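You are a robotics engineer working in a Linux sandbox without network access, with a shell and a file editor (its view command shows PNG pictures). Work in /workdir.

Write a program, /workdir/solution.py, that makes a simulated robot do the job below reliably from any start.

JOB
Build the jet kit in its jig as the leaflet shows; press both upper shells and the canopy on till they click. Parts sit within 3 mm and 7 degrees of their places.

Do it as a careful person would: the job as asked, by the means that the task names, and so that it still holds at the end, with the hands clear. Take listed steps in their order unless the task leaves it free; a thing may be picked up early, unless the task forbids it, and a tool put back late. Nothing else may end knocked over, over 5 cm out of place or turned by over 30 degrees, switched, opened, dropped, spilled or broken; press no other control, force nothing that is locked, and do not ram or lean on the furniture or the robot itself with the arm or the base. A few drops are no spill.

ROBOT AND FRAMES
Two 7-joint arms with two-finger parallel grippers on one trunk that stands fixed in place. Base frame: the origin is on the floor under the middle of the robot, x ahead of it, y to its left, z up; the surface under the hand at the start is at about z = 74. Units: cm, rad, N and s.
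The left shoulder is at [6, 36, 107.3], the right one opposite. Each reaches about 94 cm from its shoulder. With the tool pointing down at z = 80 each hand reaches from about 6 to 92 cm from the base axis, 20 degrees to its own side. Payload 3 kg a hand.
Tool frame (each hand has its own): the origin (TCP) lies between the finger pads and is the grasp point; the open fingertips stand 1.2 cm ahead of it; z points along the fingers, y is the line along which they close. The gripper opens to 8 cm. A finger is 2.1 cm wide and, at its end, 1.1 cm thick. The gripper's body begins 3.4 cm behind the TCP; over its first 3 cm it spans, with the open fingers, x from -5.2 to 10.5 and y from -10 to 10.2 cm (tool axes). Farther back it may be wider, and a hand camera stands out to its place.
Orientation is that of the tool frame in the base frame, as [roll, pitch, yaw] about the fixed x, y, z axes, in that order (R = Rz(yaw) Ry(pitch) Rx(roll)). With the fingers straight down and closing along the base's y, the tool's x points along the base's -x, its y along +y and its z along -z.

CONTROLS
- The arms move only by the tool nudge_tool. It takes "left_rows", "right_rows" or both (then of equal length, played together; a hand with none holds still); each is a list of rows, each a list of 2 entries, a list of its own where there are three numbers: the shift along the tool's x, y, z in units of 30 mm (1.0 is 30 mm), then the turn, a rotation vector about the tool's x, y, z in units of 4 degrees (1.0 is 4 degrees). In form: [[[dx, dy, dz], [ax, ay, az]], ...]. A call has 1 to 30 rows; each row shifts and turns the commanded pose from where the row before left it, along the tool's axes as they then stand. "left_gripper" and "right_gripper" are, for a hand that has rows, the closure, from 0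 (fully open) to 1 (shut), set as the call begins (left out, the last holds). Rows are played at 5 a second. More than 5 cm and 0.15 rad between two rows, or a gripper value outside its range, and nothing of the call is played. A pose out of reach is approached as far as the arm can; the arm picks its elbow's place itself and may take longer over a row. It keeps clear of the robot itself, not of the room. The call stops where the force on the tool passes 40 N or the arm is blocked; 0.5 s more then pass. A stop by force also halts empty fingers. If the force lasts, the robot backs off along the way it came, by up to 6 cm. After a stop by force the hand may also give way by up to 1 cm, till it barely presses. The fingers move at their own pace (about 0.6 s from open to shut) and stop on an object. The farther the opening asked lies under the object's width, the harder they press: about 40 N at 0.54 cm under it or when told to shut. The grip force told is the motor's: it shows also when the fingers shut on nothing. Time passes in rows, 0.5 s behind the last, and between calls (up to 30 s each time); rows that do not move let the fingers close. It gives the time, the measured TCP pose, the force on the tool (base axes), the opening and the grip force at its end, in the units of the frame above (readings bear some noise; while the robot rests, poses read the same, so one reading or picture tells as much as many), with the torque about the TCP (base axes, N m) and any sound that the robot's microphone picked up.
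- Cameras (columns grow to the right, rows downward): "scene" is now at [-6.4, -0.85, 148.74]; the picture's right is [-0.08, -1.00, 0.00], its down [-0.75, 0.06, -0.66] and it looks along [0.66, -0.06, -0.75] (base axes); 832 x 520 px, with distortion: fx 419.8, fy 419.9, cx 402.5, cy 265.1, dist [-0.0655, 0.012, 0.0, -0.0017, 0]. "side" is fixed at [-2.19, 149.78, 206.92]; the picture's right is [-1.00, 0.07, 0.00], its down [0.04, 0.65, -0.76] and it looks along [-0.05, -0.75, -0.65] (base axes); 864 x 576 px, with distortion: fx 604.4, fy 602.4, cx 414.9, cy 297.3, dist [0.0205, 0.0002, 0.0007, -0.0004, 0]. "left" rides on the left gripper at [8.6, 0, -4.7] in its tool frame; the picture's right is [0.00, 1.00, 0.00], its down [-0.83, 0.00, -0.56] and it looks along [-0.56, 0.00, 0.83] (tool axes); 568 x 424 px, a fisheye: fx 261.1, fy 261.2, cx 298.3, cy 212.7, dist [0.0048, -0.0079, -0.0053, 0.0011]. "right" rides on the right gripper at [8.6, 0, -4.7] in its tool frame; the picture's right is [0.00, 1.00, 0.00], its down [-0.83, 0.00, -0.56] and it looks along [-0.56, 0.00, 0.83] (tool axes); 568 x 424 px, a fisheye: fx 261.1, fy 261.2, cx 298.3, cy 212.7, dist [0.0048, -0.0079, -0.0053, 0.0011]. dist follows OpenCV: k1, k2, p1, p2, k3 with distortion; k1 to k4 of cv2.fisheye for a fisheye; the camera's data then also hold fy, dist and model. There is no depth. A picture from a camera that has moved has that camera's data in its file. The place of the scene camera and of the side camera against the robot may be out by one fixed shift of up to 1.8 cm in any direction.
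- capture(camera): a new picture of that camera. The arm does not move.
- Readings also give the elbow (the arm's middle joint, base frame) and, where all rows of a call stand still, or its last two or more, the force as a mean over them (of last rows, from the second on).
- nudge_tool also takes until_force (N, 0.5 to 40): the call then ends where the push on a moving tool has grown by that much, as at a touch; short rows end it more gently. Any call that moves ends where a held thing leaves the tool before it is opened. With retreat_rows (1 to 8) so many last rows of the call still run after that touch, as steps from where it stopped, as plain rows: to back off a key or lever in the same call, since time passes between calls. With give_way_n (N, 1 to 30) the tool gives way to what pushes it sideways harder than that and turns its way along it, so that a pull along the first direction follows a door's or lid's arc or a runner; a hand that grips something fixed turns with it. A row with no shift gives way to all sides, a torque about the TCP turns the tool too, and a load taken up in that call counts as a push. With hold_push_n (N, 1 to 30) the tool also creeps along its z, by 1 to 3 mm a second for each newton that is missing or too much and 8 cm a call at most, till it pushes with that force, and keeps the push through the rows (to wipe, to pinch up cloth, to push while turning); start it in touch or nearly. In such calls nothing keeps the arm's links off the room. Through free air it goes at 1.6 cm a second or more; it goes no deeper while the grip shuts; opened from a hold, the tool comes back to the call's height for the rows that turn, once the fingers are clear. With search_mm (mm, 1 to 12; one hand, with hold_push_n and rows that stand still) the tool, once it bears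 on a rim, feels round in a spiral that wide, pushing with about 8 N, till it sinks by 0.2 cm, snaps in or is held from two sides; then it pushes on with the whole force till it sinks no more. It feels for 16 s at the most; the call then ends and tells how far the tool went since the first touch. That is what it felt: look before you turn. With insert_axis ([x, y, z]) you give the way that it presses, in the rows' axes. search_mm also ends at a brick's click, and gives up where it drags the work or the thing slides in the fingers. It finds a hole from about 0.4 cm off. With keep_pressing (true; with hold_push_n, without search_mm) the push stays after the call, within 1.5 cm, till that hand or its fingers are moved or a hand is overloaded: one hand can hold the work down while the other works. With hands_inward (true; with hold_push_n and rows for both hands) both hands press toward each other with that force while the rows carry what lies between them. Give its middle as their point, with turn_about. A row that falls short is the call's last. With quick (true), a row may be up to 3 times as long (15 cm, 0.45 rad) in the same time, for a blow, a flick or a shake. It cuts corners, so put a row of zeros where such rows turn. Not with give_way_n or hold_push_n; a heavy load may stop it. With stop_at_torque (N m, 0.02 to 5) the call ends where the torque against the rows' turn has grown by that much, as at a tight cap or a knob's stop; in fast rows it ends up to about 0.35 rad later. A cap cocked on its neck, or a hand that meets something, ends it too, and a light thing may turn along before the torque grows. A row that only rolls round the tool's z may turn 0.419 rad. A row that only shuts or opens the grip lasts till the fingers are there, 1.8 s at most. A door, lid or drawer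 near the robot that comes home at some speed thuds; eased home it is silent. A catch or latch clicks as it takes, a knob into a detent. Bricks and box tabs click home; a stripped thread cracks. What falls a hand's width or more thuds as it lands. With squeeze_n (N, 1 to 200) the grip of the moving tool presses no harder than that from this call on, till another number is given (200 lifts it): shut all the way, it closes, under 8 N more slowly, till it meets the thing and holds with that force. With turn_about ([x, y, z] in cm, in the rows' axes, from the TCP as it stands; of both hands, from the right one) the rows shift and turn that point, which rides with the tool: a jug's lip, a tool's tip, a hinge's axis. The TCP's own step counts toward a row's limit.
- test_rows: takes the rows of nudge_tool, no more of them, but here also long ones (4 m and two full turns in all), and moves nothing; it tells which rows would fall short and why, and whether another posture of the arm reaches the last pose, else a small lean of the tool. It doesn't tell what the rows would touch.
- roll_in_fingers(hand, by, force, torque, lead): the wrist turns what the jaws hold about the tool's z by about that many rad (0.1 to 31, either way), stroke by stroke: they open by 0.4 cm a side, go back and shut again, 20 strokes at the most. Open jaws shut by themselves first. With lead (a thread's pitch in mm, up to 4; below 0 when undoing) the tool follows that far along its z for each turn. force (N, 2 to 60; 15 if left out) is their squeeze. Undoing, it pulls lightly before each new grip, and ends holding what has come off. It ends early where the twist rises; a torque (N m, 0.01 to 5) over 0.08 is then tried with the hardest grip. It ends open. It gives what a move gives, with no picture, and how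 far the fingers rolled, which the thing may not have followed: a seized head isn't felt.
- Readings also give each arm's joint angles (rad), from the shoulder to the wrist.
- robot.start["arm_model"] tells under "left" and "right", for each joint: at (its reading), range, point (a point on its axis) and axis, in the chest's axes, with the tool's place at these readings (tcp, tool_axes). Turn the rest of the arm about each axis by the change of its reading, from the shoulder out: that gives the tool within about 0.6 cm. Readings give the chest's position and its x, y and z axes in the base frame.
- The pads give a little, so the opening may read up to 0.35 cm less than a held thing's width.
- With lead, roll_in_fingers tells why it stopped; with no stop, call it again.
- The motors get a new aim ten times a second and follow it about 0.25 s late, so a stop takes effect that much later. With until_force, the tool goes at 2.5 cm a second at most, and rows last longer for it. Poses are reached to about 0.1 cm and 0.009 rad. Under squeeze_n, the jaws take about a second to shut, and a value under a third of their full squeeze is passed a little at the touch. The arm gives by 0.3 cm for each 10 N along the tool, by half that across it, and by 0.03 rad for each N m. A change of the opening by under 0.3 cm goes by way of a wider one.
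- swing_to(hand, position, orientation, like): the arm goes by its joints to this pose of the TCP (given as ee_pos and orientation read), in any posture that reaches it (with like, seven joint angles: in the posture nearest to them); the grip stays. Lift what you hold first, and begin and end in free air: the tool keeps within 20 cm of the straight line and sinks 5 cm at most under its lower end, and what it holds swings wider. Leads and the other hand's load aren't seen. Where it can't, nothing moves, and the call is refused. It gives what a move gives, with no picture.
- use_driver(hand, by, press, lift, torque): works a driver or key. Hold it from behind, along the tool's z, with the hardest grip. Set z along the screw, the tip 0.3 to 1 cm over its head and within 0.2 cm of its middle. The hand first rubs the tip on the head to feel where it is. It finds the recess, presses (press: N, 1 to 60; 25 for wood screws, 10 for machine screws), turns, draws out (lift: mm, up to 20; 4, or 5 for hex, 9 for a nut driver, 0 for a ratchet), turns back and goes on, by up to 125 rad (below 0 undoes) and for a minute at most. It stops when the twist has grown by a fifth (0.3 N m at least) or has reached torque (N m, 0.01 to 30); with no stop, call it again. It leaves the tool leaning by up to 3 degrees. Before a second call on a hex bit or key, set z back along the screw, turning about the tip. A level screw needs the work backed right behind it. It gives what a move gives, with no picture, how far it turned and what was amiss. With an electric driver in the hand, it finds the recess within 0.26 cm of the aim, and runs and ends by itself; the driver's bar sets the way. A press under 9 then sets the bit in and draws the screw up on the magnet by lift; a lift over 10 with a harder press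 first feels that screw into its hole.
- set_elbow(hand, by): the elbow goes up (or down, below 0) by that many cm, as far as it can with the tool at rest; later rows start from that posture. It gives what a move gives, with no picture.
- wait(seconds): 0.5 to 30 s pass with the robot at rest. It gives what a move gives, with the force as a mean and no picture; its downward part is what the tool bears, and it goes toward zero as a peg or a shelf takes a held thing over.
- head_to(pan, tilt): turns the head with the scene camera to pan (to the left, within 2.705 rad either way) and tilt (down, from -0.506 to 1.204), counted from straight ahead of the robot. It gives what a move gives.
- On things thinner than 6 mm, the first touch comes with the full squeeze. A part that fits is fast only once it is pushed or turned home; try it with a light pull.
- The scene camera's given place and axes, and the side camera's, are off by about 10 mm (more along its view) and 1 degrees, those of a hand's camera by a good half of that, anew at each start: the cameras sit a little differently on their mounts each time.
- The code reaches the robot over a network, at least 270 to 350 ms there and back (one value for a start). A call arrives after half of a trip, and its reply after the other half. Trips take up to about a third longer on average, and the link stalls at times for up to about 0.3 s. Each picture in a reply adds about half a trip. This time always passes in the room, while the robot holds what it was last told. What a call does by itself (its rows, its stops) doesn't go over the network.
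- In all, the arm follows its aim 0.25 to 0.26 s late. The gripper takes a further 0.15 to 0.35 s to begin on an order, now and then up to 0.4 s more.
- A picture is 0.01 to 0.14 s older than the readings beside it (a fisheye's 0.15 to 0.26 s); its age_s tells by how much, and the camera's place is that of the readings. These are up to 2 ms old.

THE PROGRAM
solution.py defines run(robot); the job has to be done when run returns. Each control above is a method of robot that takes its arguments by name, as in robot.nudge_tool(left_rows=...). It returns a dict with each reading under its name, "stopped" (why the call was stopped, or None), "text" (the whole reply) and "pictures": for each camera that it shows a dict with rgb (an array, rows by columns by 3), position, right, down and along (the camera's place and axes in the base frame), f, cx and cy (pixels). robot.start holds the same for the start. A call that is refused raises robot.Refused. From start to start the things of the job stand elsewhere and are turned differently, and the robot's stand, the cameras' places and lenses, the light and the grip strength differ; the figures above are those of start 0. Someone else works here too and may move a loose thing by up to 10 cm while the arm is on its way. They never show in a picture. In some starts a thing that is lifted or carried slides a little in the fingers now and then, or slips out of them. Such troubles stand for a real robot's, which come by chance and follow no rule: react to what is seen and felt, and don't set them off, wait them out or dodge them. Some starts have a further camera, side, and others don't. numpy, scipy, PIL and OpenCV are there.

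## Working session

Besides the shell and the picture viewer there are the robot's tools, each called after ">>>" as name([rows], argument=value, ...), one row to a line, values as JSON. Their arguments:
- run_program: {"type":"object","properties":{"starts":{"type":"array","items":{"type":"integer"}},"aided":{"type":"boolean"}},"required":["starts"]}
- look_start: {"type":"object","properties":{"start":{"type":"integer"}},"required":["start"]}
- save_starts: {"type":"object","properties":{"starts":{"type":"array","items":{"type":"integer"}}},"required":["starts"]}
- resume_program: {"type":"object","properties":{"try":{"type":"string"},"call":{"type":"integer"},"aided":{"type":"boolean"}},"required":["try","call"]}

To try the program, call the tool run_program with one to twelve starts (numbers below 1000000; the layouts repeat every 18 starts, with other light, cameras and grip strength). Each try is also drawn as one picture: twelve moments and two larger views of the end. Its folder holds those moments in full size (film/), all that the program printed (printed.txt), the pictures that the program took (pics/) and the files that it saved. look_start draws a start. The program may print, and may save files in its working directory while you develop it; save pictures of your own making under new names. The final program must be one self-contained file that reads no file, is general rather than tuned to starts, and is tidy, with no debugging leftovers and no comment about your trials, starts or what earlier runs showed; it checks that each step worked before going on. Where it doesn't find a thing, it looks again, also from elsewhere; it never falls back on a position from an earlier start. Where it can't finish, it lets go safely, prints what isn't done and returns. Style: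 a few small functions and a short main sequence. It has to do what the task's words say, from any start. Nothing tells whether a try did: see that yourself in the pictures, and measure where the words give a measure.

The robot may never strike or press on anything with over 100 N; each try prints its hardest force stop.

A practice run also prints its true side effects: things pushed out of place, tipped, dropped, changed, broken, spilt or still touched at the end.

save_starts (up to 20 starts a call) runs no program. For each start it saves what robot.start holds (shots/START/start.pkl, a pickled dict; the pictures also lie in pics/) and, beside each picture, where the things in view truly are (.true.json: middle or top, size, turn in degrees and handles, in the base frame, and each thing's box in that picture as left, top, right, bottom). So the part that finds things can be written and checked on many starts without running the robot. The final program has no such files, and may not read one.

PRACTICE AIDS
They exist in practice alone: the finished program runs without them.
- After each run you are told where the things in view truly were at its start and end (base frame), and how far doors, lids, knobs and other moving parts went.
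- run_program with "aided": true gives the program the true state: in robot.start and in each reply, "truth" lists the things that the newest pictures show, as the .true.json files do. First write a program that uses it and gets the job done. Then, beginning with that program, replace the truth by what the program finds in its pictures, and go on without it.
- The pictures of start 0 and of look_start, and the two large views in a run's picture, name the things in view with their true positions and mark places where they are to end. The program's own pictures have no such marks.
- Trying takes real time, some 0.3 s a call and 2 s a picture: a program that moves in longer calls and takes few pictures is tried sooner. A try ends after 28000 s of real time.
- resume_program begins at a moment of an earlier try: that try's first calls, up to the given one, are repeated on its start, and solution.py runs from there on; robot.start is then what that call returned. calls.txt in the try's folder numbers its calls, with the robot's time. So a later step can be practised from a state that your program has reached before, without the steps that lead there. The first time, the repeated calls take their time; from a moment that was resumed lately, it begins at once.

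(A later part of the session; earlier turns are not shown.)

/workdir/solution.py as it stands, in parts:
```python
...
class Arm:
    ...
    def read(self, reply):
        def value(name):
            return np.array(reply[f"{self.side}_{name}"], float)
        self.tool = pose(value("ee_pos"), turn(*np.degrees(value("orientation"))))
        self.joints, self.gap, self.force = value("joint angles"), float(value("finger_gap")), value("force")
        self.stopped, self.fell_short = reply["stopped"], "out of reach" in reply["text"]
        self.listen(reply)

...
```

```bash
cd /workdir && cat mk.sh && cat dev/drops.py && wc -l src/*.py && ls runs | tail -12 && df -h /workdir | tail -1
```

```text
#!/bin/bash
# mk.sh [stop_at] [resume.pkl]
cd /workdir; cat src/[a-z]_*.py dev/debug.py > solution.py; echo "STOP_AT, RESUME = ${1:-99}, '${2:-}'" >> solution.py; python3 -c "import ast;ast.parse(open('solution.py').read())"

# ---- development only: let go of each part once on its way, to practise the recovery
START = int(re.findall(r'start(\d+)', os.getcwd())[-1])
RNG = np.random.default_rng(START)
SKIP, STOP_AT = (range(8), 99) if START % 2 else ((), 10)
TODROP = set(range(10, 20) if START % 2 else range(10))
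exec(globals().get('DROPSETUP', ''))
_travel, _dfit = _Bench.travel, fit
def travel(b, arm, target, **options):
    if arm.load and DBG.get('step') in TODROP:
        TODROP.discard(DBG['step']); _follow = arm.follow
        def follow(path, **k):
            del arm.follow
            i = int(RNG.integers(0, max(1, len(path) - 4)))
            if i: arm.play_i = None; _follow(path[:i], rest=0)
            _follow(path[i:i + 4], rest=0, opening=min(8, arm.gap + 1.2)); arm.set_fingers(0)
            note('DROP', arm.load.kind, f'{i}/{len(path)}', moved(inv(b.mat) @ arm.tool @ arm.held, arm.load.shape.centre), arm.gap)
            raise Trouble('I let go')
        arm.follow = follow
    return _travel(b, arm, target, **options)
_Bench.travel = travel
def fit(b, step):
    i = DBG['step'] = LEAFLET.index(step)
    if i in DBG.setdefault('failed', set()) or step.host != 'hull' and not b.host(step).step: return
    try: _dfit(b, step)
    except Trouble as t:
        if 'dev stop' in str(t): raise
        note('FAIL', step.kind, t); DBG['failed'].add(i)
        with suppress(Trouble): recover(b)
    85 src/a_base.py
   291 src/b_shapes.py
   217 src/c_pic.py
   149 src/d_arm.py
    65 src/e_fit.py
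   219 src/f_find.py
   134 src/g_kit.py
   211 src/h_bench.py
   296 src/i_look.py
   165 src/j_plan.py
   223 src/k_act.py
   205 src/m_main.py
  2260 total
034_start82
034_start83
034_start85
034_start86
035_start100
035_start103
035_start104
035_start91
035_start92
035_start94
035_start95
035_start99
/dev/vda        252G  9.1G   73G  12% /
```

```bash
cd /workdir && cat src/m_main.py src/k_act.py
```

```text
# ---------------------------------------------------------------- making room

def move(bench, thing, plan):
    pick(bench, thing, plan)
    put_down(bench, plan.arm, plan.goal)


def shove(bench, thing):
    """Push a part that no grip can take with the shut fingers."""
    for way, tools in shoves(bench, thing):
        with suppress(NoRoom):
            arm, tool = bench.easiest([tool for tool in tools if all(norm(tool - old) > 2 for old in bench.shoved)], 0)
            bench.shoved.append(tool)
            note("shove", thing.kind, way, moved(inv(bench.mat), tool[:3, 3]))
            bench.travel(arm, shifted(tool, 4 * UP), opening=0)
            arm.home_in(shifted(tool, 3 * UP))
            if not arm.feel(-3 * UP, 3, .3):
                arm.feel(SHOVE * way, 5, .3)
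            thing.where = shifted(thing.where, way * max(0, (arm.tool - tool)[:3, 3] @ way - .6))
            return arm.follow(between(arm.aim, shifted(arm.aim, 4 * UP - way), 4))
    raise Trouble(f"no hand can get at the {thing.kind}")


def shift(bench, thing, step):
    """Do something for a part that cannot be fitted from where it lies; True if it was laid in an open place."""
    plan = interim_plan(bench, thing, thing.where, step)
    note("via", thing.kind, plan)
    if plan:
        move(bench, thing, plan)
    elif can_pull(bench) and max(reach_to(bench, thing.centre), reach_to(bench, bench.place(step)[:3, 3])) > 72:
        pull_mat(bench)
    else:
        shove(bench, thing)
    return bool(plan)


def set_aside(bench, thing):
    locate(bench, thing)
    return shift(bench, thing, next(step for step in LEAFLET if step.kind == thing.kind))


def lying_under(bench, step):
    """The loose parts that lie under the place of a part that stands out from the hull."""
    outline = KDTree(moved(bench.place(step), SHAPES[step.kind].cloud)[:, :2])
    return [thing for thing in bench.loose() if thing.kind != step.kind and not bench.on_jet(thing.where, thing.shape)
            and outline.query(thing.cloud[:, :2])[0].min() < .4 and thing.cloud[:, 2].max() > bench.mat[2, 3] + DECK - .5]


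def jet_is_far(bench):
    """Whether the far wing would be beyond the reach of an upright hand."""
    step = next(step for step in LEAFLET if step.kind == "starboard wing")
    spot = moved(bench.place(step) @ pose(-np.array(step.way) * (step.depth + 1)), PINCHES[step.kind][0].middle)
    return reach_to(bench, spot) > 84.5


def reach_to(bench, point):
    return min(norm((point - arm.shoulder)[:2]) for arm in bench.arms)


def can_pull(bench):
    return not bench.pulled and not any(thing.step for thing in bench.parts if thing.kind == "spar")


def drag_mat(bench, arm, distance):
    """Slide the mat along its y axis with a hand that has a hold on it, and measure where it has got to."""
    begun = arm.tool
    arm.feel(bench.mat[:3, 1] * distance, 30, .5)
    bench.shift_mat(shifted(bench.mat, (arm.tool - begun)[:3, 3] * (1, 1, 0)))
    note("dragged", difference(begun, arm.tool), arm.force)


def pull_mat(bench):
    """Draw the mat nearer by the hull's empty spar socket, once the parts in its way lie on it."""
    swept = np.array([MAT_CORNERS[0] - (.5, MAT_PULL), (MAT_CORNERS[1, 0] + .5, MAT_CORNERS[0, 1] + MAT_PULL)])
    for thing in bench.loose():
        if not bench.rides_on_mat(thing) and within(swept, moved(inv(bench.mat), thing.cloud)).any():
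            locate(bench, thing)
            plan = interim_plan(bench, thing, thing.where, next(step for step in LEAFLET if step.kind == thing.kind))
            if not plan:
                raise Trouble(f"the {thing.kind} lies in the mat's way")
            move(bench, thing, plan)
    look_at_jet(bench, moved(bench.hull.where, SPAR_SOCKET), 13)
    arm = grasp_hull(bench, bench.hull.where, SPAR_SOCKET, SPAR_SOCKET_WIDTH)
    drag_mat(bench, arm, -MAT_PULL)
    release_hull(arm)
    look_at_jet(bench, moved(bench.hull.where, SPAR_SOCKET), 22)
    bench.pulled = norm((bench.mat - bench.table)[:3, 3]) > .7 * MAT_PULL


def push_mat_back(bench):
    """Slide the mat toward where it lay, with two fingertips against its near edge; True if it is there already."""
    distance = -moved(inv(bench.table), bench.mat[:3, 3])[1]
    if distance < 1:
        return True
    beside = (5, MAT_CORNERS[0, 1] - 2.2, FINGERTIP + .35 - MAT_THICKNESS)
    arm, tool = bench.easiest([bench.mat @ pose(beside, turn(x=5) @ turn(z=yaw) @ FINGERS_DOWN) for yaw in (-90, 90)], FULL_OPENING)
    bench.travel(arm, shifted(tool, 6 * UP), opening=FULL_OPENING)
    if not arm.feel(-6 * UP, 4, .5) and arm.feel(2 * bench.mat[:3, 1], 3):
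        drag_mat(bench, arm, distance)
    arm.glide(shifted(arm.aim, -1.5 * bench.mat[:3, 1]), 1)
    arm.glide(shifted(arm.aim, 7 * UP), 2)
    look_at_jet(bench, moved(bench.hull.where, SPAR_SOCKET), 24)
    return False


# ---------------------------------------------------------------- the job

def persist(bench, tries, action, *arguments):
    """Repeat an action till it reports success, and recover from each mishap; False if it never does."""
    for _ in range(tries):
        try:
            if action(bench, *arguments):
                return True
        except Lost:
            raise
        except (Trouble, ValueError, bench.robot.Refused) as trouble:
            print(f"Trying again, as {trouble}.")
            recover(bench)
    return False


def attempt(bench, thing, step):
    """One move toward fitting a part; True once it is seen to sit in its place."""
    if bench.doubt is not None:
        point, bench.doubt = bench.doubt, None
        review(bench, point)
        if norm((point - bench.place(step)[:3, 3])[:2]) < 8:
            look_at_place(bench, step)
    press_latches(bench)
    if step.kind == "tailplane" and can_pull(bench) and jet_is_far(bench):
        pull_mat(bench)
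    if not all(set_aside(bench, other) for other in lying_under(bench, step)):
        return False
    if step.host == "spar" and not (thing.where is not None and bench.on_jet(thing.where, thing.shape)):
        sight_spar(bench, step)
    locate(bench, thing)
    if is_home(bench, step, thing.where):
        return True
    if not (step.kind == "nozzle" and is_home(bench, step, thing.where, out=step.depth - .7)):
        plan = fitting_plan(bench, thing, thing.where, step)
        if not plan:
            shift(bench, thing, step)
            return False
        note("plan", plan)
        pick(bench, thing, plan)
        insert(bench, plan, step)
    if step.kind == "nozzle":
        push_nozzle(bench, thing)
        return inspect(bench, thing, step, out=.12)
    return inspect(bench, thing, step)


def fit(bench, step):
    """Fit the part of a step; of like parts, the one that lies nearest to its place."""
    if bench.is_done(step):
        return
    spare = [thing for thing in bench.parts if thing.kind == step.kind and not thing.step]
    thing = min(spare, key=lambda thing: np.inf if thing.where is None else norm(thing.centre - bench.place(step)[:3, 3]))
    if not persist(bench, 10, attempt, thing, step):
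        raise Trouble(f"the {step.kind} could not be fitted")
    thing.step = step
    for arm in bench.arms:
        arm.mishaps.clear()


def audit(bench, steps):
    """Look over the jet and count the parts of some steps that no longer sit right as loose; True if all do."""
    pictures = [picture for x in (-6, 13) for picture in look_at_jet(bench, moved(bench.hull.where, (x, 0, 4)), 16)]
    shaken = [thing for thing in bench.parts
              if thing.step in steps and not thing.step.clicks and not seen_home(bench, thing, thing.step, pictures, .12)]
    for thing in shaken:
        print(f"The {thing.kind} needs a closer look.")
        thing.step = None
    return not shaken


def build(bench, steps):
    for _ in range(2):
        for step in steps:
            fit(bench, step)
        persist(bench, 3, press_latches)
        if audit(bench, steps):
            return
    for step in steps:
        fit(bench, step)


def run(robot):
    bench = Bench(robot)
    try:
        if not persist(bench, 3, survey):
            raise Trouble("the bench could not be made out")
        build(bench, INSIDE)
        build(bench, OUTSIDE)
        print("The jet is built.")
    except Trouble as trouble:
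        missing = [thing.kind for thing in bench.parts if not thing.step]
        print(f"Stopped, as {trouble}. Not fitted: {', '.join(missing) or 'nothing'}.")
    with suppress(Trouble):
        if not persist(bench, 5, push_mat_back):
            print("The mat is not quite back in its place.")
        for arm in bench.arms:
            bench.park(arm)


# ---------------------------------------------------------------- handling parts

def widest_opening(bench, thing, tool, width, plays):
    """The widest of some openings for which the fingers have room."""
    cloud = bench.obstacles(thing)
    rooms = [bench.room(tool, hand_boxes(width, width + play), cloud, .35) for play in plays]
    play = next((play for play, room in zip(plays, rooms) if room > max(rooms[-1] - .03, .02)), plays[-1])
    return min(width + play, FULL_OPENING)


def grasp(bench, thing, plan):
    """Bring the open fingers round a thing and close them on it."""
    arm, width, tool = plan.arm, plan.grip.width, plan.start @ plan.grip.tool
    opening = widest_opening(bench, thing, tool, width, (2, 1.5, 1.1, LEAST_PLAY))
    depth = FINGERTIP - moved(inv(tool), thing.cloud[norm(thing.cloud - tool[:3, 3], axis=1) < 4])[:, 2].min() + .5
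    bench.travel(arm, tool @ pose((0, 0, -depth - 1.5)), opening=opening)
    arm.home_in(tool @ pose((0, 0, -depth)))
    if arm.feel(tool[:3, 2] * depth, 5, .3) and (tool - arm.tool)[:3, 3] @ tool[:3, 2] > .25:
        raise Trouble(f"the fingers met something on their way round the {thing.kind}")
    if not arm.stopped:
        arm.home_in(tool)
    arm.set_fingers(0, squeeze_n=SQUEEZE)
    note("gap", thing.kind, round(arm.gap - width, 2), arm.force, difference(tool, arm.tool))
    if not max(width - (1 if thing.kind == "canopy" else .5), .12) < arm.gap < width + .3:
        arm.set_fingers(opening)
        raise Trouble(f"the fingers did not close on the {thing.kind}")


def pick(bench, thing, plan):
    """Take a part up."""
    arm = plan.arm
    grasp(bench, thing, plan)
    error = difference(plan.start @ plan.grip.tool, arm.tool) * (1, 0, 1, 0, 1, 0)
    arm.load, arm.held, arm.plan, arm.imprint = thing, inv(plan.grip.tool @ twist(error)), plan, None
    take_imprint(bench, arm)
    offset, aside = (plan.goal - plan.start)[:3, 3], way_out(bench, thing)
    strokes = [plan.stroke + offset] if norm(offset) < norm(plan.stroke) else [.5 * UP, aside] * bool(aside.any()) + [3 * UP]
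    if any(arm.feel(stroke, 10, .5) for stroke in strokes) or not still_holds(arm):
        raise Trouble(f"the {thing.kind} did not come up")


def still_holds(arm):
    return arm.gap > max(arm.plan.grip.width - 1.1, .4 * arm.plan.grip.width)


def release(bench, arm):
    """Open the fingers as far as there is room, and draw the hand clear."""
    thing, width = arm.load, arm.gap
    thing.where, arm.load = arm.tool @ arm.held, None
    opening = widest_opening(bench, thing, arm.tool, width + .1, (1.4, .9, .6, .35))
    if opening < width + .5:
        arm.play([STILL] * 8, opening, give_way_n=1)
        arm.aim = arm.tool
    else:
        arm.set_fingers(opening)
    raised = shifted(arm.aim, 1.2 * UP)
    arm.follow(between(arm.aim, raised, 3) + between(raised, raised @ pose((0, 0, -3)), 3))


def put_down(bench, arm, goal):
    """Carry the held part to a pose, lower it till it touches, and let it go."""
    bench.travel(arm, shifted(goal, 1.8 * UP) @ inv(arm.held))
    arm.home_in(shifted(goal, .8 * UP) @ inv(arm.held))
    if not arm.feel(-1.6 * UP, 2, .12):
        raise Trouble(f"the {arm.load.kind} found nothing to stand on")
    release(bench, arm)


def rub(arm, centre, way, size, heading, force=4):
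    """Press along a way and rub in a loop beside a point, so that a part that stands on a rim slips in."""
    axis, off = way @ arm.tool[:3, :3], moved(inv(arm.tool), centre)
    first = Rotation.from_rotvec(heading * axis).apply(unit(np.cross(axis, (.6, .8, 0) if abs(axis[2]) > .5 else (0, 0, 1))))
    turns = np.linspace(0, np.pi, 11)[1:, None]
    arm.lean(way, force, off - axis * (off @ axis) + size * (np.sin(2 * turns) * first + np.sin(turns) * np.cross(axis, first)))


def ease_in(arm, step, place, size):
    """Feel the held part into its place; a shell or the canopy is pressed till it clicks. True once it is home."""
    way, goal, heard = place[:3, :3] @ step.way, place @ inv(arm.held), len(arm.sounds)
    stride, beyond = (.12, .5) if step.way[2] else (.06, .25)
    enough = .45 if step.kind == "nozzle" else min(.15, .45 * step.depth)

    def short():
        return (goal - arm.tool)[:3, 3] @ way

    def pushed_home():
        arm.feel(way * max(short() + beyond, stride), 3, stride)
        note("touch", step.kind, difference(place, arm.tool @ arm.held), arm.force)
        if step.clicks and short() < .33 and "snap" not in arm.sounds[heard:]:
            arm.feel(way * .9, 12, .1)
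            note("press", step.kind, difference(place, arm.tool @ arm.held), arm.force)
        if not still_holds(arm):
            raise Trouble(f"the {step.kind} slipped out of the fingers")
        return "snap" in arm.sounds[heard:] and short() < .33 if step.clicks else short() < enough

    def settled_home():
        arm.lean(way, 4, np.zeros((7, 3)), give_way_n=1)
        note("settle", difference(place, arm.tool @ arm.held), arm.force)
        return pushed_home()

    arm.home_in(shifted(goal, -way * (step.depth + .3)), arm.load.shape.radius)
    for count, heading in enumerate(np.radians((0, 180, 90, 270)) + 9 * size):
        if pushed_home() or settled_home():
            return True
        if step.way[2] or short() > step.depth - .8:
            rub(arm, goal[:3, 3], way, size + .03 * (count + 1), heading)
            note("rub", difference(place, arm.tool @ arm.held), arm.force)
    return pushed_home() or settled_home()


def insert(bench, plan, step):
    """Carry the held part to its place, put it in and let go."""
    arm = plan.arm
    bench.travel(arm, shifted(plan.goal, plan.stroke + .5 * UP) @ inv(arm.held))
    for size in (.1, .2):
        track_held(arm, arm.picture())
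        if ease_in(arm, step, bench.place(step), size):
            return release(bench, arm)
        arm.glide(shifted(arm.aim, unit(plan.stroke) * norm(plan.stroke + (plan.goal - arm.tool @ arm.held)[:3, 3])), .4)
    raise Trouble(f"the {step.kind} does not go in")


def push_nozzle(bench, nozzle):
    """Push a nozzle right onto its stub with the leading edge of the shut fingers."""
    axes = bench.hull.where[:3, :3]
    ahead, behind = -axes[:, 0], nozzle.where[:3, 3] + axes[:, 0] * (nozzle.shape.corners[:, 0].max() + .8)
    edge = pose((PAD_HALF_WIDTH, 0, FINGERTIP))
    arm, tool = bench.easiest([pose(behind, axes @ turn(y=lean) @ FINGERS_DOWN) @ inv(edge) for lean in (42, 48, 54)], 0)
    bench.travel(arm, tool, opening=0)
    arm.home_in(tool)
    arm.feel(2.2 * ahead, 3, .1)
    arm.lean(ahead, 3, np.zeros((6, 3)))
    note("pushed", difference(pose(tool[:3, 3], axes), pose(arm.tool[:3, 3], axes)), arm.force)
    arm.glide(shifted(arm.aim, -1.5 * ahead), .5)


def press(bench, thing, size):
    """Press a shell or the canopy down with shut fingers, rubbing in a loop of some size."""
    above = thing.where @ pose(PRESS_POINTS[thing.kind]) @ pose((0, 0, FINGERTIP + 1))
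    arm, tool = bench.easiest([above @ pose(axes=turn(z=yaw) @ FINGERS_DOWN) for yaw in range(0, 360, 90)], 0)
    bench.travel(arm, tool, opening=0)
    arm.home_in(tool)
    arm.feel(-1.6 * UP, 10, .08)
    note("pressed", thing.kind, difference(tool, arm.tool), bench.sounds)
    if size:
        rub(arm, tool[:3, 3], -UP, size, 0, 8)
    arm.glide(shifted(arm.aim, 3 * UP), 1)


def press_latches(bench):
    """Press the fitted shells and the canopy in turn till each pop that was heard is made good by a snap."""
    things = sorted((thing for thing in bench.parts if thing.step and thing.step.clicks), key=lambda thing: thing.kind == "canopy")
    for size, thing in itertools.product((0, .12, .25), things):
        if not bench.unlatched():
            return True
        press(bench, thing, size)
    if bench.unlatched():
        print("A shell or the canopy was not heard to click in again.")
        bench.sounds += ["snap"] * bench.unlatched()
    return True


def grasp_hull(bench, where, point, width):
    """Grip the hull from above at one of its points; gives the arm."""
    arm, tool = bench.easiest([where @ pose(point, turn(z=yaw) @ FINGERS_DOWN) for yaw in (0, 180)], width + LEAST_PLAY)
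    grasp(bench, bench.hull, Plan(arm, Grip(inv(where) @ tool, width, 0), where, where, UP))
    return arm


def release_hull(arm):
    arm.set_fingers(arm.gap + 1.5)
    arm.glide(shifted(arm.aim, 3.5 * UP), 1)


def reseat_hull(bench, where):
    """Take a hull that has ridden up on the jig by its nose and set it back in."""
    print("The hull has ridden up on the jig.")
    bench.carry_jet(where)
    arm = grasp_hull(bench, where, HULL_NOSE, HULL_NOSE_WIDTH)
    seated = bench.mat @ inv(where) @ arm.tool
    for target in (shifted(seated, UP * (arm.tool - seated)[2, 3]), seated):
        arm.glide(target, .15, until_force=6)
    release_hull(arm)
    bench.carry_jet(bench.mat)


def put_back(bench, arm):
    """Lay the held part down where it came from or, if that was on the jet, in an open place."""
    thing, start = arm.load, arm.plan.start
    places = open_places(bench, thing, arm.plan.goal, rests(thing.kind)[0]) if bench.on_jet(start, thing.shape) else [start]
    boxes, cloud = hand_boxes(arm.gap, arm.gap + .4), bench.obstacles(thing)
    tools = [place @ inv(arm.held) for place in places]
    put_down(bench, arm, next((place for place, tool, strain in zip(places, tools, arm.postures(tools)[1])
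                               if strain < np.inf and bench.room(tool, boxes, cloud, .3) > .05), start))


def recover(bench):
    """After a mishap: put back what a hand still holds, note where a lost part fell, and take the hands away."""
    for arm in bench.arms:
        arm.play([STILL] * 2)
        low = arm.tool[2, 3] < bench.mat[2, 3] + 12
        if low or arm.load:
            bench.doubt = arm.tool[:3, 3] * (1, 1, 0) + bench.mat[2, 3] * UP
            arm.mishaps.append(arm.tool)
        if arm.load and arm.imprint and still_holds(arm):
            try:
                put_back(bench, arm)
            except Trouble as trouble:
                print(f"Letting go here: {trouble}.")
                arm.feel(-12 * UP, 3, .3)
        if arm.load:
            thing, arm.load = arm.load, None
            thing.where = arm.tool @ arm.held
            if norm((thing.where - arm.plan.start)[:2, 3]) < 1.5:
                thing.where = arm.plan.start
            elif not bench.on_jet(thing.where, thing.shape):
                thing.where = shifted(thing.where, UP * (bench.ground(thing.centre) - thing.cloud[:, 2].min()))
        if low:
            arm.set_fingers(min(arm.gap + .8, FULL_OPENING))
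            arm.glide(arm.aim @ pose((0, 0, -4)), 1)
        bench.park(arm)
```

```bash
cd /workdir && ./mk.sh && cat dev/drops.py >> solution.py && python3 -c "import ast;ast.parse(open('solution.py').read())" && cat dev/debug.py && cp -r src /tmp/src_036
```

```text
# ---- development only
import pickle, time, os
np.set_printoptions(precision=2, suppress=True, linewidth=200)
DBG = dict(calls=0, pics=0, truth=None, bench=None, t=0)
def fmt(x):
    if isinstance(x, Match): return f"q{x.quality:.2f}"
    if isinstance(x, Plan):
        a, g = x.stations()[:2]; f = lambda T: f"{np.degrees(np.arccos(-T[2,2])):.0f}"
        return f"{x.arm.side} w{x.grip.width:.1f} tcp{x.grip.tool[:3,3]} lean{f(a)}/{f(g)} c{x.cost:.1f} from{moved(inv(DBG['bench'].mat),x.start[:3,3]).round(1)}"
    if isinstance(x, np.ndarray) and x.shape == (6,): return "[" + " ".join(f"{v:.2f}" for v in x[:3]) + "|" + " ".join(f"{v:.1f}" for v in np.degrees(x[3:])) + "]"
    if isinstance(x, np.ndarray) and x.shape == (3,): return "(" + " ".join(f"{v:.1f}" for v in x) + ")"
    if isinstance(x, float): return f"{x:.2f}"
    return str(x)
_print = print
def note(*a):
    with open('notes.txt', 'a') as f: _print(f"{DBG['calls']}", *map(fmt, a), file=f)
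def print(*a): note('!!', *a); _print(*a, flush=True)
SKIP = ()
class Spy:
    def __init__(s, r): s.r = r; s.start = r.start; s.Refused = r.Refused
    def __getattr__(s, n):
        f = getattr(s.r, n)
        def g(**k):
            r = f(**k); DBG['calls'] += 1
            if n == 'capture': DBG['pics'] += 1
            if r.get('truth'): DBG['truth'] = r['truth']
            t = r['text']
            if n != 'capture':
                sd = [s for s in ('left', 'right') if s + '_rows' in k or k.get('hand') == s] or ['left']; s_ = sd[0]
                with open('replies.txt', 'a') as o: _print(DBG['calls'], r.get('time_s'), n[:5], s_[0], len(k.get(s_ + '_rows', [])), {a: (round(b, 2) if isinstance(b, float) else b) for a, b in k.items() if isinstance(b, (int, float))}, r.get(s_ + '_ee_pos'), r.get(s_ + '_mean force') or r.get(s_ + '_force'), r.get(s_ + '_moment'), r.get(s_ + '_finger_gap'), '|', ' '.join(l for l in t.splitlines() if not l.startswith(('left_', 'right_', 'left joints allow', 'right joints allow', 'stops so far', 'chest', 'head pan', 'time_s', 'truth')))[:260], file=o)
            if 'heard' in t: note('HEARD', [l for l in t.splitlines() if 'heard' in l])
            if 'out of reach' in t: note('SHORT', [l for l in t.splitlines() if 'out of reach' in l][0][-110:])
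            if r.get('stopped') and 'until_force' not in k: note('STOP', n, r['stopped'], t.split('time_s')[0][:300])
            return r
        return g
def freeze(b):
    arms = [{k: v for k, v in vars(a).items() if k not in ('robot', 'load', 'plan', 'imprint')} for a in b.arms]
    th = lambda t: (t.kind, t.where, LEAFLET.index(t.step) if t.step else None)
    return dict(arms=arms, mat=b.mat, table=b.table, things=[th(t) for t in [b.fixtures, b.hull, *b.parts]], calls=DBG['calls'], sounds=list(b.sounds), extra=dict(pulled=b.pulled))
def thaw(robot, d):
    b = _Bench.__new__(_Bench); b.robot = robot; b.arms = []; b.doubt = None; b.shoved = []; b.sounds = list(d.get('sounds', []))
    for a in d['arms']:
        o = Arm.__new__(Arm); o.__dict__.update(dict(mishaps=[]) | a, robot=robot, sounds=b.sounds, load=None, plan=None, imprint=None); b.arms.append(o)
    b.mat, b.table = d['mat'], d['table']; vars(b).update(d.get('extra', dict(pulled=False)))
    b.fixtures, b.hull, *b.parts = [Thing(k, w, None if i is None else LEAFLET[i]) for k, w, i in d['things']]
    DBG['calls'] = d['calls']
    for a in b.arms: a.play([STILL] * 2); a.aim = a.tool
    return b
_fit, _survey, _run, _Bench, _sits, _picture = fit, survey, run, Bench, inspect, Arm.picture
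TRUE = {'nose ballast': 'ballast', 'cockpit tub': 'tub', 'ejection seat': 'seat', 'air intake': 'intake', 'spar carrier': 'spar', 'jet engine': 'engine',
        'exhaust nozzle': 'nozzle', 'tail fin': 'fin', 'starboard kit wing': 'starboard wing', 'port kit wing': 'port wing'}
def true_offset(thing, where=None):
    where = thing.where if where is None else where
    c = moved(where, (thing.shape.corners.min(0) + thing.shape.corners.max(0)) / 2)
    T = [t for t in DBG['truth'] or [] if TRUE.get(t['name'], t['name']) == thing.kind]
    if not T: return ''
    t = min(T, key=lambda t: norm(np.array(t['centre']) - c))
    dy = (t['yaw'] - np.degrees(np.arctan2(where[1, 0], where[0, 0])) + 180) % 360 - 180
    return f"TRUE{where[:3,:3].T @ (np.array(t['centre']) - c)} dyaw{dy:.0f} tilt{t['tilt']}/{np.degrees(np.arccos(min(1, where[2,2]))):.0f}"
def picture(arm):
    p = _picture(arm); b = DBG['bench']
    pickle.dump(dict(pic={k: v for k, v in vars(p).items() if k not in ('arm',)}, side=arm.side, state=freeze(b), held=arm.held, truth=DBG['truth'], load=arm.load and b.parts.index(arm.load)), open(f"p{DBG['calls']:04d}.pkl", 'wb'))
    if arm.load and DBG['truth']: note('  inhand', true_offset(arm.load, p.tool @ arm.held))
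    return p
Arm.picture = picture
def inspect(b, thing, step, **k):
    ok = _sits(b, thing, step, **k); note('=>', 'OK' if ok else 'NOT', step.kind, true_offset(thing, b.place(step)), f"cpu{time.process_time():.0f} real{time.time()-DBG['t']:.0f}"); return ok
_locate = locate
def locate(b, thing):
    _locate(b, thing); note('  located', true_offset(thing))
def fit(b, step):
    i = LEAFLET.index(step)
    if any(t.step is step for t in b.parts): return
    if i >= STOP_AT: raise Trouble('dev stop')
    if i in SKIP: return
    pickle.dump(freeze(b), open(f's{i:02d}.pkl', 'wb')); note('---', i, step.kind); _fit(b, step)
def survey(b):
    if RESUME: return True
    _survey(b); note('mat', b.mat[:3, 3].round(2).tolist(), difference(b.mat, b.hull.where), 'missing', [t.kind for t in b.parts if t.where is None]); return True
_recover = recover
def recover(b):
    import traceback, sys
    if not isinstance(sys.exception(), Trouble): note('EXC', traceback.format_exc()[-900:])
    _recover(b)
def run(robot):
    global Bench
    DBG['t'] = time.time(); robot = Spy(robot)
    b = DBG['bench'] = thaw(robot, pickle.load(open(RESUME, 'rb'))) if RESUME else _Bench(robot)
    Bench = lambda r: b
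    try: _run(robot)
    finally: note('end', f"rss{__import__('resource').getrusage(0).ru_maxrss//1024} pics{DBG['pics']} cpu{time.process_time():.0f} real{time.time()-DBG['t']:.0f}")
```

```bash
cd /workdir && cat src/d_arm.py src/h_bench.py
```

```text
# ---------------------------------------------------------------- arms

STILL = [[0, 0, 0], [0, 0, 0]]
FULL_OPENING = 8.0
PALM = np.array([((-2.1, -10.2, -11), (2.1, 10.2, -3.4)), ((-5.3, -1.6, -11), (0, 1.6, -4.4)),
                 ((0, -1.5, -8.5), (11, 1.5, -4.8)), ((-4.4, -4.4, -24), (4.4, 4.4, -9))])


class Arm:
    """One arm with its gripper and its hand camera."""

    def __init__(self, robot, side, sounds):
        self.robot, self.side, self.sounds = robot, side, sounds
        self.model = {key: np.array(value, float) for key, value in robot.start["arm_model"][side].items()}
        self.chest = pose(robot.start["chest position"], np.transpose(robot.start["chest axes"]))
        self.shoulder = moved(self.chest, self.model["point"][0])
        self.parking = pose(self.shoulder + (36, 0, 30), turn(y=150))
        self.load = self.held = self.imprint = self.plan = None
        self.mishaps = []
        self.read(robot.start)
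        self.aim = self.tool
        self.given_mount = inv(self.tool) @ given_camera(robot.start["pictures"][side])
        self.mount = self.given_mount

    def read(self, reply):
        def value(name):
            return np.array(reply[f"{self.side}_{name}"], float)
        self.tool = pose(value("ee_pos"), turn(*np.degrees(value("orientation"))))
        self.joints, self.gap, self.force = value("joint angles"), float(value("finger_gap")), value("force")
        self.stopped, self.fell_short = reply["stopped"], "out of reach" in reply["text"]
        self.listen(reply)

    def listen(self, reply):
        """Note the snap of a latch that takes and the pop of one that lets go."""
        for line in reply["text"].splitlines():
            self.sounds += re.findall("snap|pop", line) if line.startswith("heard") else []

    def chain(self, joints):
        """Tool poses, joint points and joint axes for rows of joint angles."""
        frames, points, axes = np.tile(self.chest, (len(joints), 1, 1)), [], []
        for axis, point, angle in zip(unit(self.model["axis"]), self.model["point"], (joints - self.model["at"]).T):
            points.append(frames[:, :3] @ np.r_[point, 1])
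            axes.append(frames[:, :3, :3] @ axis)
            step = np.tile(np.eye(4), (len(joints), 1, 1))
            step[:, :3, :3] = Rotation.from_rotvec(angle[:, None] * axis).as_matrix()
            step[:, :3, 3] = point - step[:, :3, :3] @ point
            frames = frames @ step
        return frames @ pose(self.model["tcp"], self.model["tool_axes"].T), np.stack(points, 1), np.stack(axes, 1)

    def postures(self, tools):
        """Elbow-up joint angles for tool poses, and how strained each is (infinite if out of reach)."""
        tools = np.array(tools)
        low, high = self.model["range"].T + [[.15], [-.15]]
        low[3] = .7
        out = tools[:, :3, 3] - 21 * tools[:, :3, 2] - self.shoulder
        joints = np.tile([0, .4, 0, 1.7, 0, 1, (low[6] + high[6]) / 2], (len(tools), 1))
        joints[:, 0] = np.arctan2(out[:, 1], out[:, 0]) * self.model["axis"][0, 2]
        now, _, axes = self.chain(joints)
        joints[:, 6] += dot(axes[:, 6], Rotation.from_matrix(tools[:, :3, :3] @ now[:, :3, :3].mT).as_rotvec())
        for damping in np.geomspace(100, .01, 14):
            upright = np.diag([0, 0, .02, 0, .002, 0, 0]) * (damping > .05)
            joints = np.clip(joints, low, high)
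            now, points, axes = self.chain(joints)
            error = np.c_[tools[:, :3, 3] - now[:, :3, 3],
                          30 * Rotation.from_matrix(tools[:, :3, :3] @ now[:, :3, :3].mT).as_rotvec()]
            slope = np.concatenate([np.cross(axes, now[:, None, :3, 3] - points), 30 * axes], 2)
            step = np.linalg.solve(slope @ slope.mT + upright + damping * np.eye(7),
                                   slope @ error[..., None] - (joints @ upright)[..., None])[..., 0]
            joints = joints + np.clip(step, -.4, .4)
        room = np.minimum(joints - low, high - joints)
        strain = (np.clip(1 - room / .4, 0, None) ** 2).sum(1) + .3 * joints[:, 2] ** 2
        for tool in self.mishaps:
            strain += 1.5 * ((norm((tools - tool)[:, :3, 3], axis=1) < 7) & (norm((tools - tool)[:, :3, :3], axis=(1, 2)) < .6))
        return joints, np.where((norm(error, axis=1) < .05) & (room.min(1) > -.01) & self.off_robot(tools), strain, np.inf)

    def off_robot(self, tools):
        """For which tool poses the hand keeps off the robot's platform and the columns under its shoulders."""
        frames, shoulder = inv(self.chest) @ tools, self.model["point"][0]
        x, y, z = np.moveaxis(frames[:, :3, :3] @ box_corners(PALM).reshape(-1, 3).T + frames[:, :3, 3:], 1, 0)
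        return ~((x < 22) & (z < -30) | (np.hypot(x - shoulder[0], np.abs(y) - abs(shoulder[1])) < 14) & (z < 12)).any(1)

    def play(self, rows, opening=None, **options):
        if opening is not None:
            options[f"{self.side}_gripper"] = float(np.clip(1 - opening / FULL_OPENING, 0, 1))
        self.read(self.robot.nudge_tool(**{f"{self.side}_rows": rows}, **options))

    def follow(self, path, rest=1, **options):
        """Take the tool through these poses, a row each; False if it was stopped or fell short on the way."""
        path = path or [self.aim]
        steps = [difference(a, b) for a, b in zip([self.aim] + path, path)]
        rows = [[(step[:3] / 3).tolist(), (np.degrees(step[3:]) / 4).tolist()] for step in steps] + [STILL] * rest
        for first in range(0, len(rows), 30):
            self.play(rows[first:first + 30], **options)
            if self.stopped or self.fell_short:
                self.aim = self.tool
                return False
        self.aim = path[-1]
        return True

    def glide(self, target, stride=4.0, **options):
        step = difference(self.aim, target)
        count = int(max(norm(step[:3]) / stride, norm(step[3:]) / .13)) + 1
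        return self.follow(between(self.aim, target, count), **options)

    def home_in(self, target, radius=0.0):
        """Take the tool to a pose close by; work off what the joints fall short, and the drift of a long way."""
        self.glide(target, stride=1.5)
        for _ in range(4):
            error = difference(self.tool, target)
            if self.stopped or norm(error[:3]) + radius * norm(error[3:]) < .05 + .004 * radius or norm(error[:3]) > 1.5:
                break
            if norm(error[:3]) > .25:
                self.aim = pose(self.tool[:3, 3], self.aim[:3, :3])
            self.follow([self.aim @ twist(error)])
        if self.stopped or norm(difference(self.tool, target)[:3]) > .4:
            raise Trouble(f"the {self.side} hand cannot get to its place")

    def feel(self, shift, force, stride=.15):
        """Move by a shift till something resists with that force; True if something did."""
        self.glide(shifted(self.aim, shift), stride, rest=0, until_force=force)
        return bool(self.stopped)

    def lean(self, way, force, shifts, **options):
        """Keep pressing along a way while the tool goes through some shifts in its own axes."""
        self.follow([self.aim @ pose(shift) for shift in shifts], rest=0, hold_push_n=force,
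                    insert_axis=(way @ self.tool[:3, :3]).tolist(), **options)
        self.aim = self.tool

    def set_fingers(self, opening, **options):
        self.play([STILL] * 3, opening, **options)

    def swing(self, target):
        """Go by the joints to a pose in free air."""
        (joints,), _ = self.postures([target])
        try:
            self.read(self.robot.swing_to(hand=self.side, position=target[:3, 3].tolist(), like=joints.tolist(),
                                          orientation=Rotation.from_matrix(target[:3, :3]).as_euler("xyz").tolist()))
        except self.robot.Refused:
            return False
        arrived = not self.stopped and norm((target - self.tool)[:3, 3]) < .7
        self.aim = target if arrived else self.tool
        return arrived

    def picture(self):
        reply = self.robot.capture(camera=self.side)
        self.listen(reply)
        return Picture(reply["pictures"][self.side], self)


# ---------------------------------------------------------------- the bench, and moving about over it

def rim(corners, z):
    ring = corners[[[0, 0], [1, 0], [1, 1], [0, 1], [0, 0]], (0, 1)]
    points = np.vstack([np.linspace(a, b, int(norm(b - a) / .4)) for a, b in zip(ring, ring[1:])])
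    return np.c_[points, np.full(len(points), z)]


MAT_RIM = rim(MAT_CORNERS, 0)
SURROUNDINGS = np.vstack([rim(TABLE_CORNERS, -MAT_THICKNESS),
                          [(x, 20 + .66 * z, z - MAT_THICKNESS) for x in range(-18, 30) for z in range(26)]])
WALL = 71.5
TALLEST_LOOSE = 3.5
MAT_PULL = 10.0


@dataclass(eq=False)
class Thing:
    """A part, where it is (None if that isn't known), and the step that it fulfils once it is fitted."""
    kind: str
    where: np.ndarray = None
    step: Step = None

    @property
    def shape(self):
        return SHAPES[self.kind]

    @property
    def centre(self):
        return moved(self.where, self.shape.centre)

    @property
    def cloud(self):
        return moved(self.where, self.shape.cloud)


class Bench:
    """The arms, the frames of the mat and the table, and all things on them."""

    def __init__(self, robot):
        self.robot, self.sounds = robot, []
        self.arms = [Arm(robot, side, self.sounds) for side in ("left", "right")]
        self.mat = self.table = pose((62, 0, 75), turn(z=-90))
        self.fixtures, self.hull = Thing("fixtures"), Thing("hull")
        self.parts = [Thing(step.kind) for step in LEAFLET]
        self.pulled, self.doubt, self.shoved = False, None, []

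    def known(self, *without):
        return [thing for thing in [self.fixtures, self.hull, *self.parts] if thing.where is not None and thing not in without]

    def loose(self, *without):
        return [thing for thing in self.known(self.fixtures, self.hull, *without) if not thing.step]

    def host(self, step):
        return next(thing for thing in [self.hull, *self.parts] if thing.kind == step.host)

    def place(self, step):
        host = self.host(step)
        frame = host.where if host is self.hull or host.step else self.place(next(s for s in LEAFLET if s.kind == host.kind))
        return frame @ pose(step.at)

    def is_done(self, step):
        return any(thing.step is step for thing in self.parts)

    def unlatched(self):
        """How many of the fitted parts that should click are not latched, going by the snaps and pops heard."""
        latches = sum(thing.step.clicks for thing in self.parts if thing.step)
        return max(0, latches - self.sounds.count("snap") + self.sounds.count("pop"))

    def rides_on_mat(self, thing):
        points = moved(inv(self.mat), thing.cloud)
        return points[:, 2].min() > -.2 and within(MAT_CORNERS, points.mean(0))

    def on_jet(self, where, shape):
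        x, y, z = moved(inv(self.hull.where) @ where, shape.centre)
        return bool(z > DECK and -16 < x < 24 and abs(y) < 14)

    def shift_mat(self, mat):
        for thing in [thing for thing in self.known() if self.rides_on_mat(thing)]:
            thing.where = mat @ inv(self.mat) @ thing.where
        self.mat = mat

    def carry_jet(self, hull):
        for thing in [thing for thing in self.parts if thing.step] + [self.hull]:
            thing.where = hull @ inv(self.hull.where) @ thing.where

    def ground(self, points):
        """The height of what lies under points: the mat, the table or the floor."""
        table = np.where(within(TABLE_CORNERS, moved(inv(self.table), points)), self.table[2, 3] - MAT_THICKNESS, 0)
        return np.where(within(MAT_CORNERS, moved(inv(self.mat), points)), self.mat[2, 3], table)

    def obstacles(self, *without):
        return np.vstack([moved(self.mat, MAT_RIM), moved(self.table, SURROUNDINGS), *(t.cloud for t in self.known(*without))])

    def in_the_way(self, point, *without):
        """The triangles of the things that may hide what is near a point."""
        triangles = np.concatenate([NOTHING, *(moved(thing.where, thing.shape.triangles) for thing in self.known(*without))])
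        sizes = norm(np.ptp(triangles, axis=1), axis=1)
        return triangles[(norm(triangles.mean(1) - point, axis=1) < 9 + sizes / 2) & (sizes > .5)]

    def room(self, tool, boxes, cloud, most):
        """The clearance of boxes that ride on the tool, up to a limit."""
        corners, wrist = moved(tool, box_corners(boxes)), moved(inv(self.table) @ tool, (0, 0, -21))
        free = min((corners[..., 2] - self.ground(corners)).min() + .08,
                   WALL - max(moved(inv(self.table), corners)[..., 0].max(), wrist[0] + 12))
        return min(free, distance_to(boxes, moved(inv(tool), cloud), most)) if free > 0 else 0

    def route(self, arm, target, boxes, cloud):
        """Poses that lead up, round in the arm's natural way, and down to a target, no higher than is safe."""
        (goal,), _ = arm.postures([target])
        arc = arm.chain(np.linspace(arm.joints, goal, 60))[0]
        shares = np.linspace(0, 1, 60)[:, None]
        errors = (1 - shares) * difference(arc[0], arm.aim) + shares * difference(arc[-1], target)
        arc = np.array([frame @ twist(error) for frame, error in zip(arc, errors)])
        arc[:, 2, 3] = np.linspace(arm.aim[2, 3], target[2, 3], 60)
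        for height in np.arange(arc[:, 2, 3].min(), self.mat[2, 3] + 45, 1.5):
            arc[:, 2, 3] = np.maximum(arc[:, 2, 3], height)
            lowest = (arc[:, 2, :3] @ box_corners(boxes).reshape(-1, 3).T + arc[:, 2, 3:]).min()
            if lowest > self.mat[2, 3] + TALLEST_LOOSE and all(self.room(tool, boxes, cloud, 2) > 1.5 for tool in arc[::2]):
                break
        return list(arc)

    def travel(self, arm, target, **options):
        """Take a hand, and the thing that it holds, through free air to a pose."""
        for other in self.arms:
            if other is not arm:
                self.park(other)
        boxes = hand_boxes(0, max(arm.gap, options.get("opening", 0)))
        if arm.load:
            held = moved(arm.held, arm.load.shape.corners)
            boxes = np.concatenate([boxes, [(held.min(0), held.max(0))]])
        arc = self.route(arm, target, boxes, self.obstacles(arm.load))
        if arm.follow(paced([arm.aim, arc[0]]) + paced(arc) + paced([arc[-1], target]), **options):
            return
        if not arm.stopped:
            arm.glide(self.aloft(arm.aim))
        if arm.stopped or not (arm.swing(self.aloft(target)) and arm.glide(target)):
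            arm.mishaps.append(target)
            raise Trouble(f"the {arm.side} hand did not get through")

    def aloft(self, tool):
        return shifted(tool, UP * max(0, self.mat[2, 3] + 22 - tool[2, 3]))

    def park(self, arm):
        if norm((arm.aim - arm.parking)[:3, 3]) < 1:
            return
        arc = self.route(arm, arm.parking, hand_boxes(0, arm.gap), self.obstacles())
        arm.follow(paced([arm.aim, arc[0]]) + paced(arc[:30]))
        if not arm.swing(arm.parking) and not (arm.glide(shifted(arm.aim, 10 * UP)) and arm.swing(arm.parking)):
            raise Trouble(f"the {arm.side} arm cannot get out of the way")

    def easiest(self, tools, opening):
        """Of some tool poses, the one that an arm takes with the least strain and with room for its hand, and that arm."""
        cloud = self.obstacles()
        tools = [tool for tool in tools if self.room(tool, hand_boxes(opening, opening), cloud, .3) > .04]
        strains = np.array([arm.postures(tools)[1] + (arm.aim is arm.parking) / 2 for arm in self.arms if tools])
        if not np.isfinite(strains).any():
            raise NoRoom("no hand gets to where it is needed")
        arm, tool = np.unravel_index(strains.argmin(), strains.shape)
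        return self.arms[arm], tools[tool]

    def viewpoint(self, arm, eye, point, spin=None):
        """A free tool pose with the camera at the eye and the point in plain view, or None; spin is a wish for its yaw."""
        turns = np.array(list(itertools.product(range(0, 360, 15), (0, 18, 34))))
        tools = np.array([pose(axes=turn(z=yaw) @ turn(y=pitch) @ FINGERS_DOWN) for yaw, pitch in turns])
        tools[:, :3, 3] = eye - tools[:, :3, :3] @ arm.mount[:3, 3]
        rays = unit((inv(tools @ arm.mount) @ np.r_[point, 1])[:, :3])
        off = np.hypot(np.degrees(np.arcsin(rays[:, 0])) / 45, (np.degrees(np.arctan2(rays[:, 1], rays[:, 2])) + 17) / 20)
        joints, strain = arm.postures(tools)
        detour = np.abs(joints - arm.joints).sum(1) if spin is None else np.abs((turns[:, 0] - spin + 180) % 360 - 180) / 30
        costs, cloud = np.where(off < 1, strain + off ** 2 + detour, np.inf), self.obstacles()
        return next((tools[i] for i in costs.argsort() if costs[i] < np.inf
                     and self.room(tools[i], hand_boxes(0, FULL_OPENING), cloud, 3) > 2), None)

    def view(self, arm, eye, point, spin=None):
        """A list with the picture of a point from an eye, empty if the camera cannot get there."""
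        tool = self.viewpoint(arm, eye, point, spin)
        if tool is None:
            return []
        try:
            self.travel(arm, tool, opening=FULL_OPENING)
        except Trouble:
            return []
        return [arm.picture()]

    def handiest(self, point):
        """The arm that is best placed to work at a point."""
        def awkwardness(arm):
            reach = norm((point - arm.shoulder)[:2])
            return max(reach - 65, 0) + 3 * max(38 - reach, 0) + 8 * (arm.aim[2, 3] > arm.parking[2, 3] - 1) + reach / 100
        return min(self.arms, key=awkwardness)

    def views_of(self, point, height, count=3, arm=None):
        """Pictures of a point from several sides."""
        arm, pictures = arm or self.handiest(point), []
        inward = unit((arm.shoulder - point) * (1, 1, 0))
        for yaw, aside, above in ((115, .6, 1), (0, .6, 1), (-115, .6, 1), (0, 0, 1.1), (70, .8, 1), (-70, .8, 1), (180, .6, 1),
                                  (0, 1, 1.1), (0, .5, 1.5), (60, .7, 1.5), (-60, .7, 1.5)):
            if len(pictures) < count:
                pictures += self.view(arm, point + height * (turn(z=yaw) @ inward * aside + above * UP), point)
        return pictures


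def paced(path):
    """Poses along a path, a row apart, that end with a pause; none if the path leads nowhere."""
    steps = np.array([difference(a, b) for a, b in zip(path, path[1:])])
    rows = np.r_[0, np.cumsum(np.maximum(norm(steps[:, :3], axis=1) / 4, norm(steps[:, 3:], axis=1) / .13) + 1e-9)]
    places = np.interp(np.linspace(0, rows[-1], int(rows[-1]) + 2)[1:], rows, np.arange(len(path)) * (1 - 1e-9))
    return [path[int(at)] @ twist(steps[int(at)] * (at % 1)) for at in places] + [path[-1]] if rows[-1] > 1e-4 else []
```

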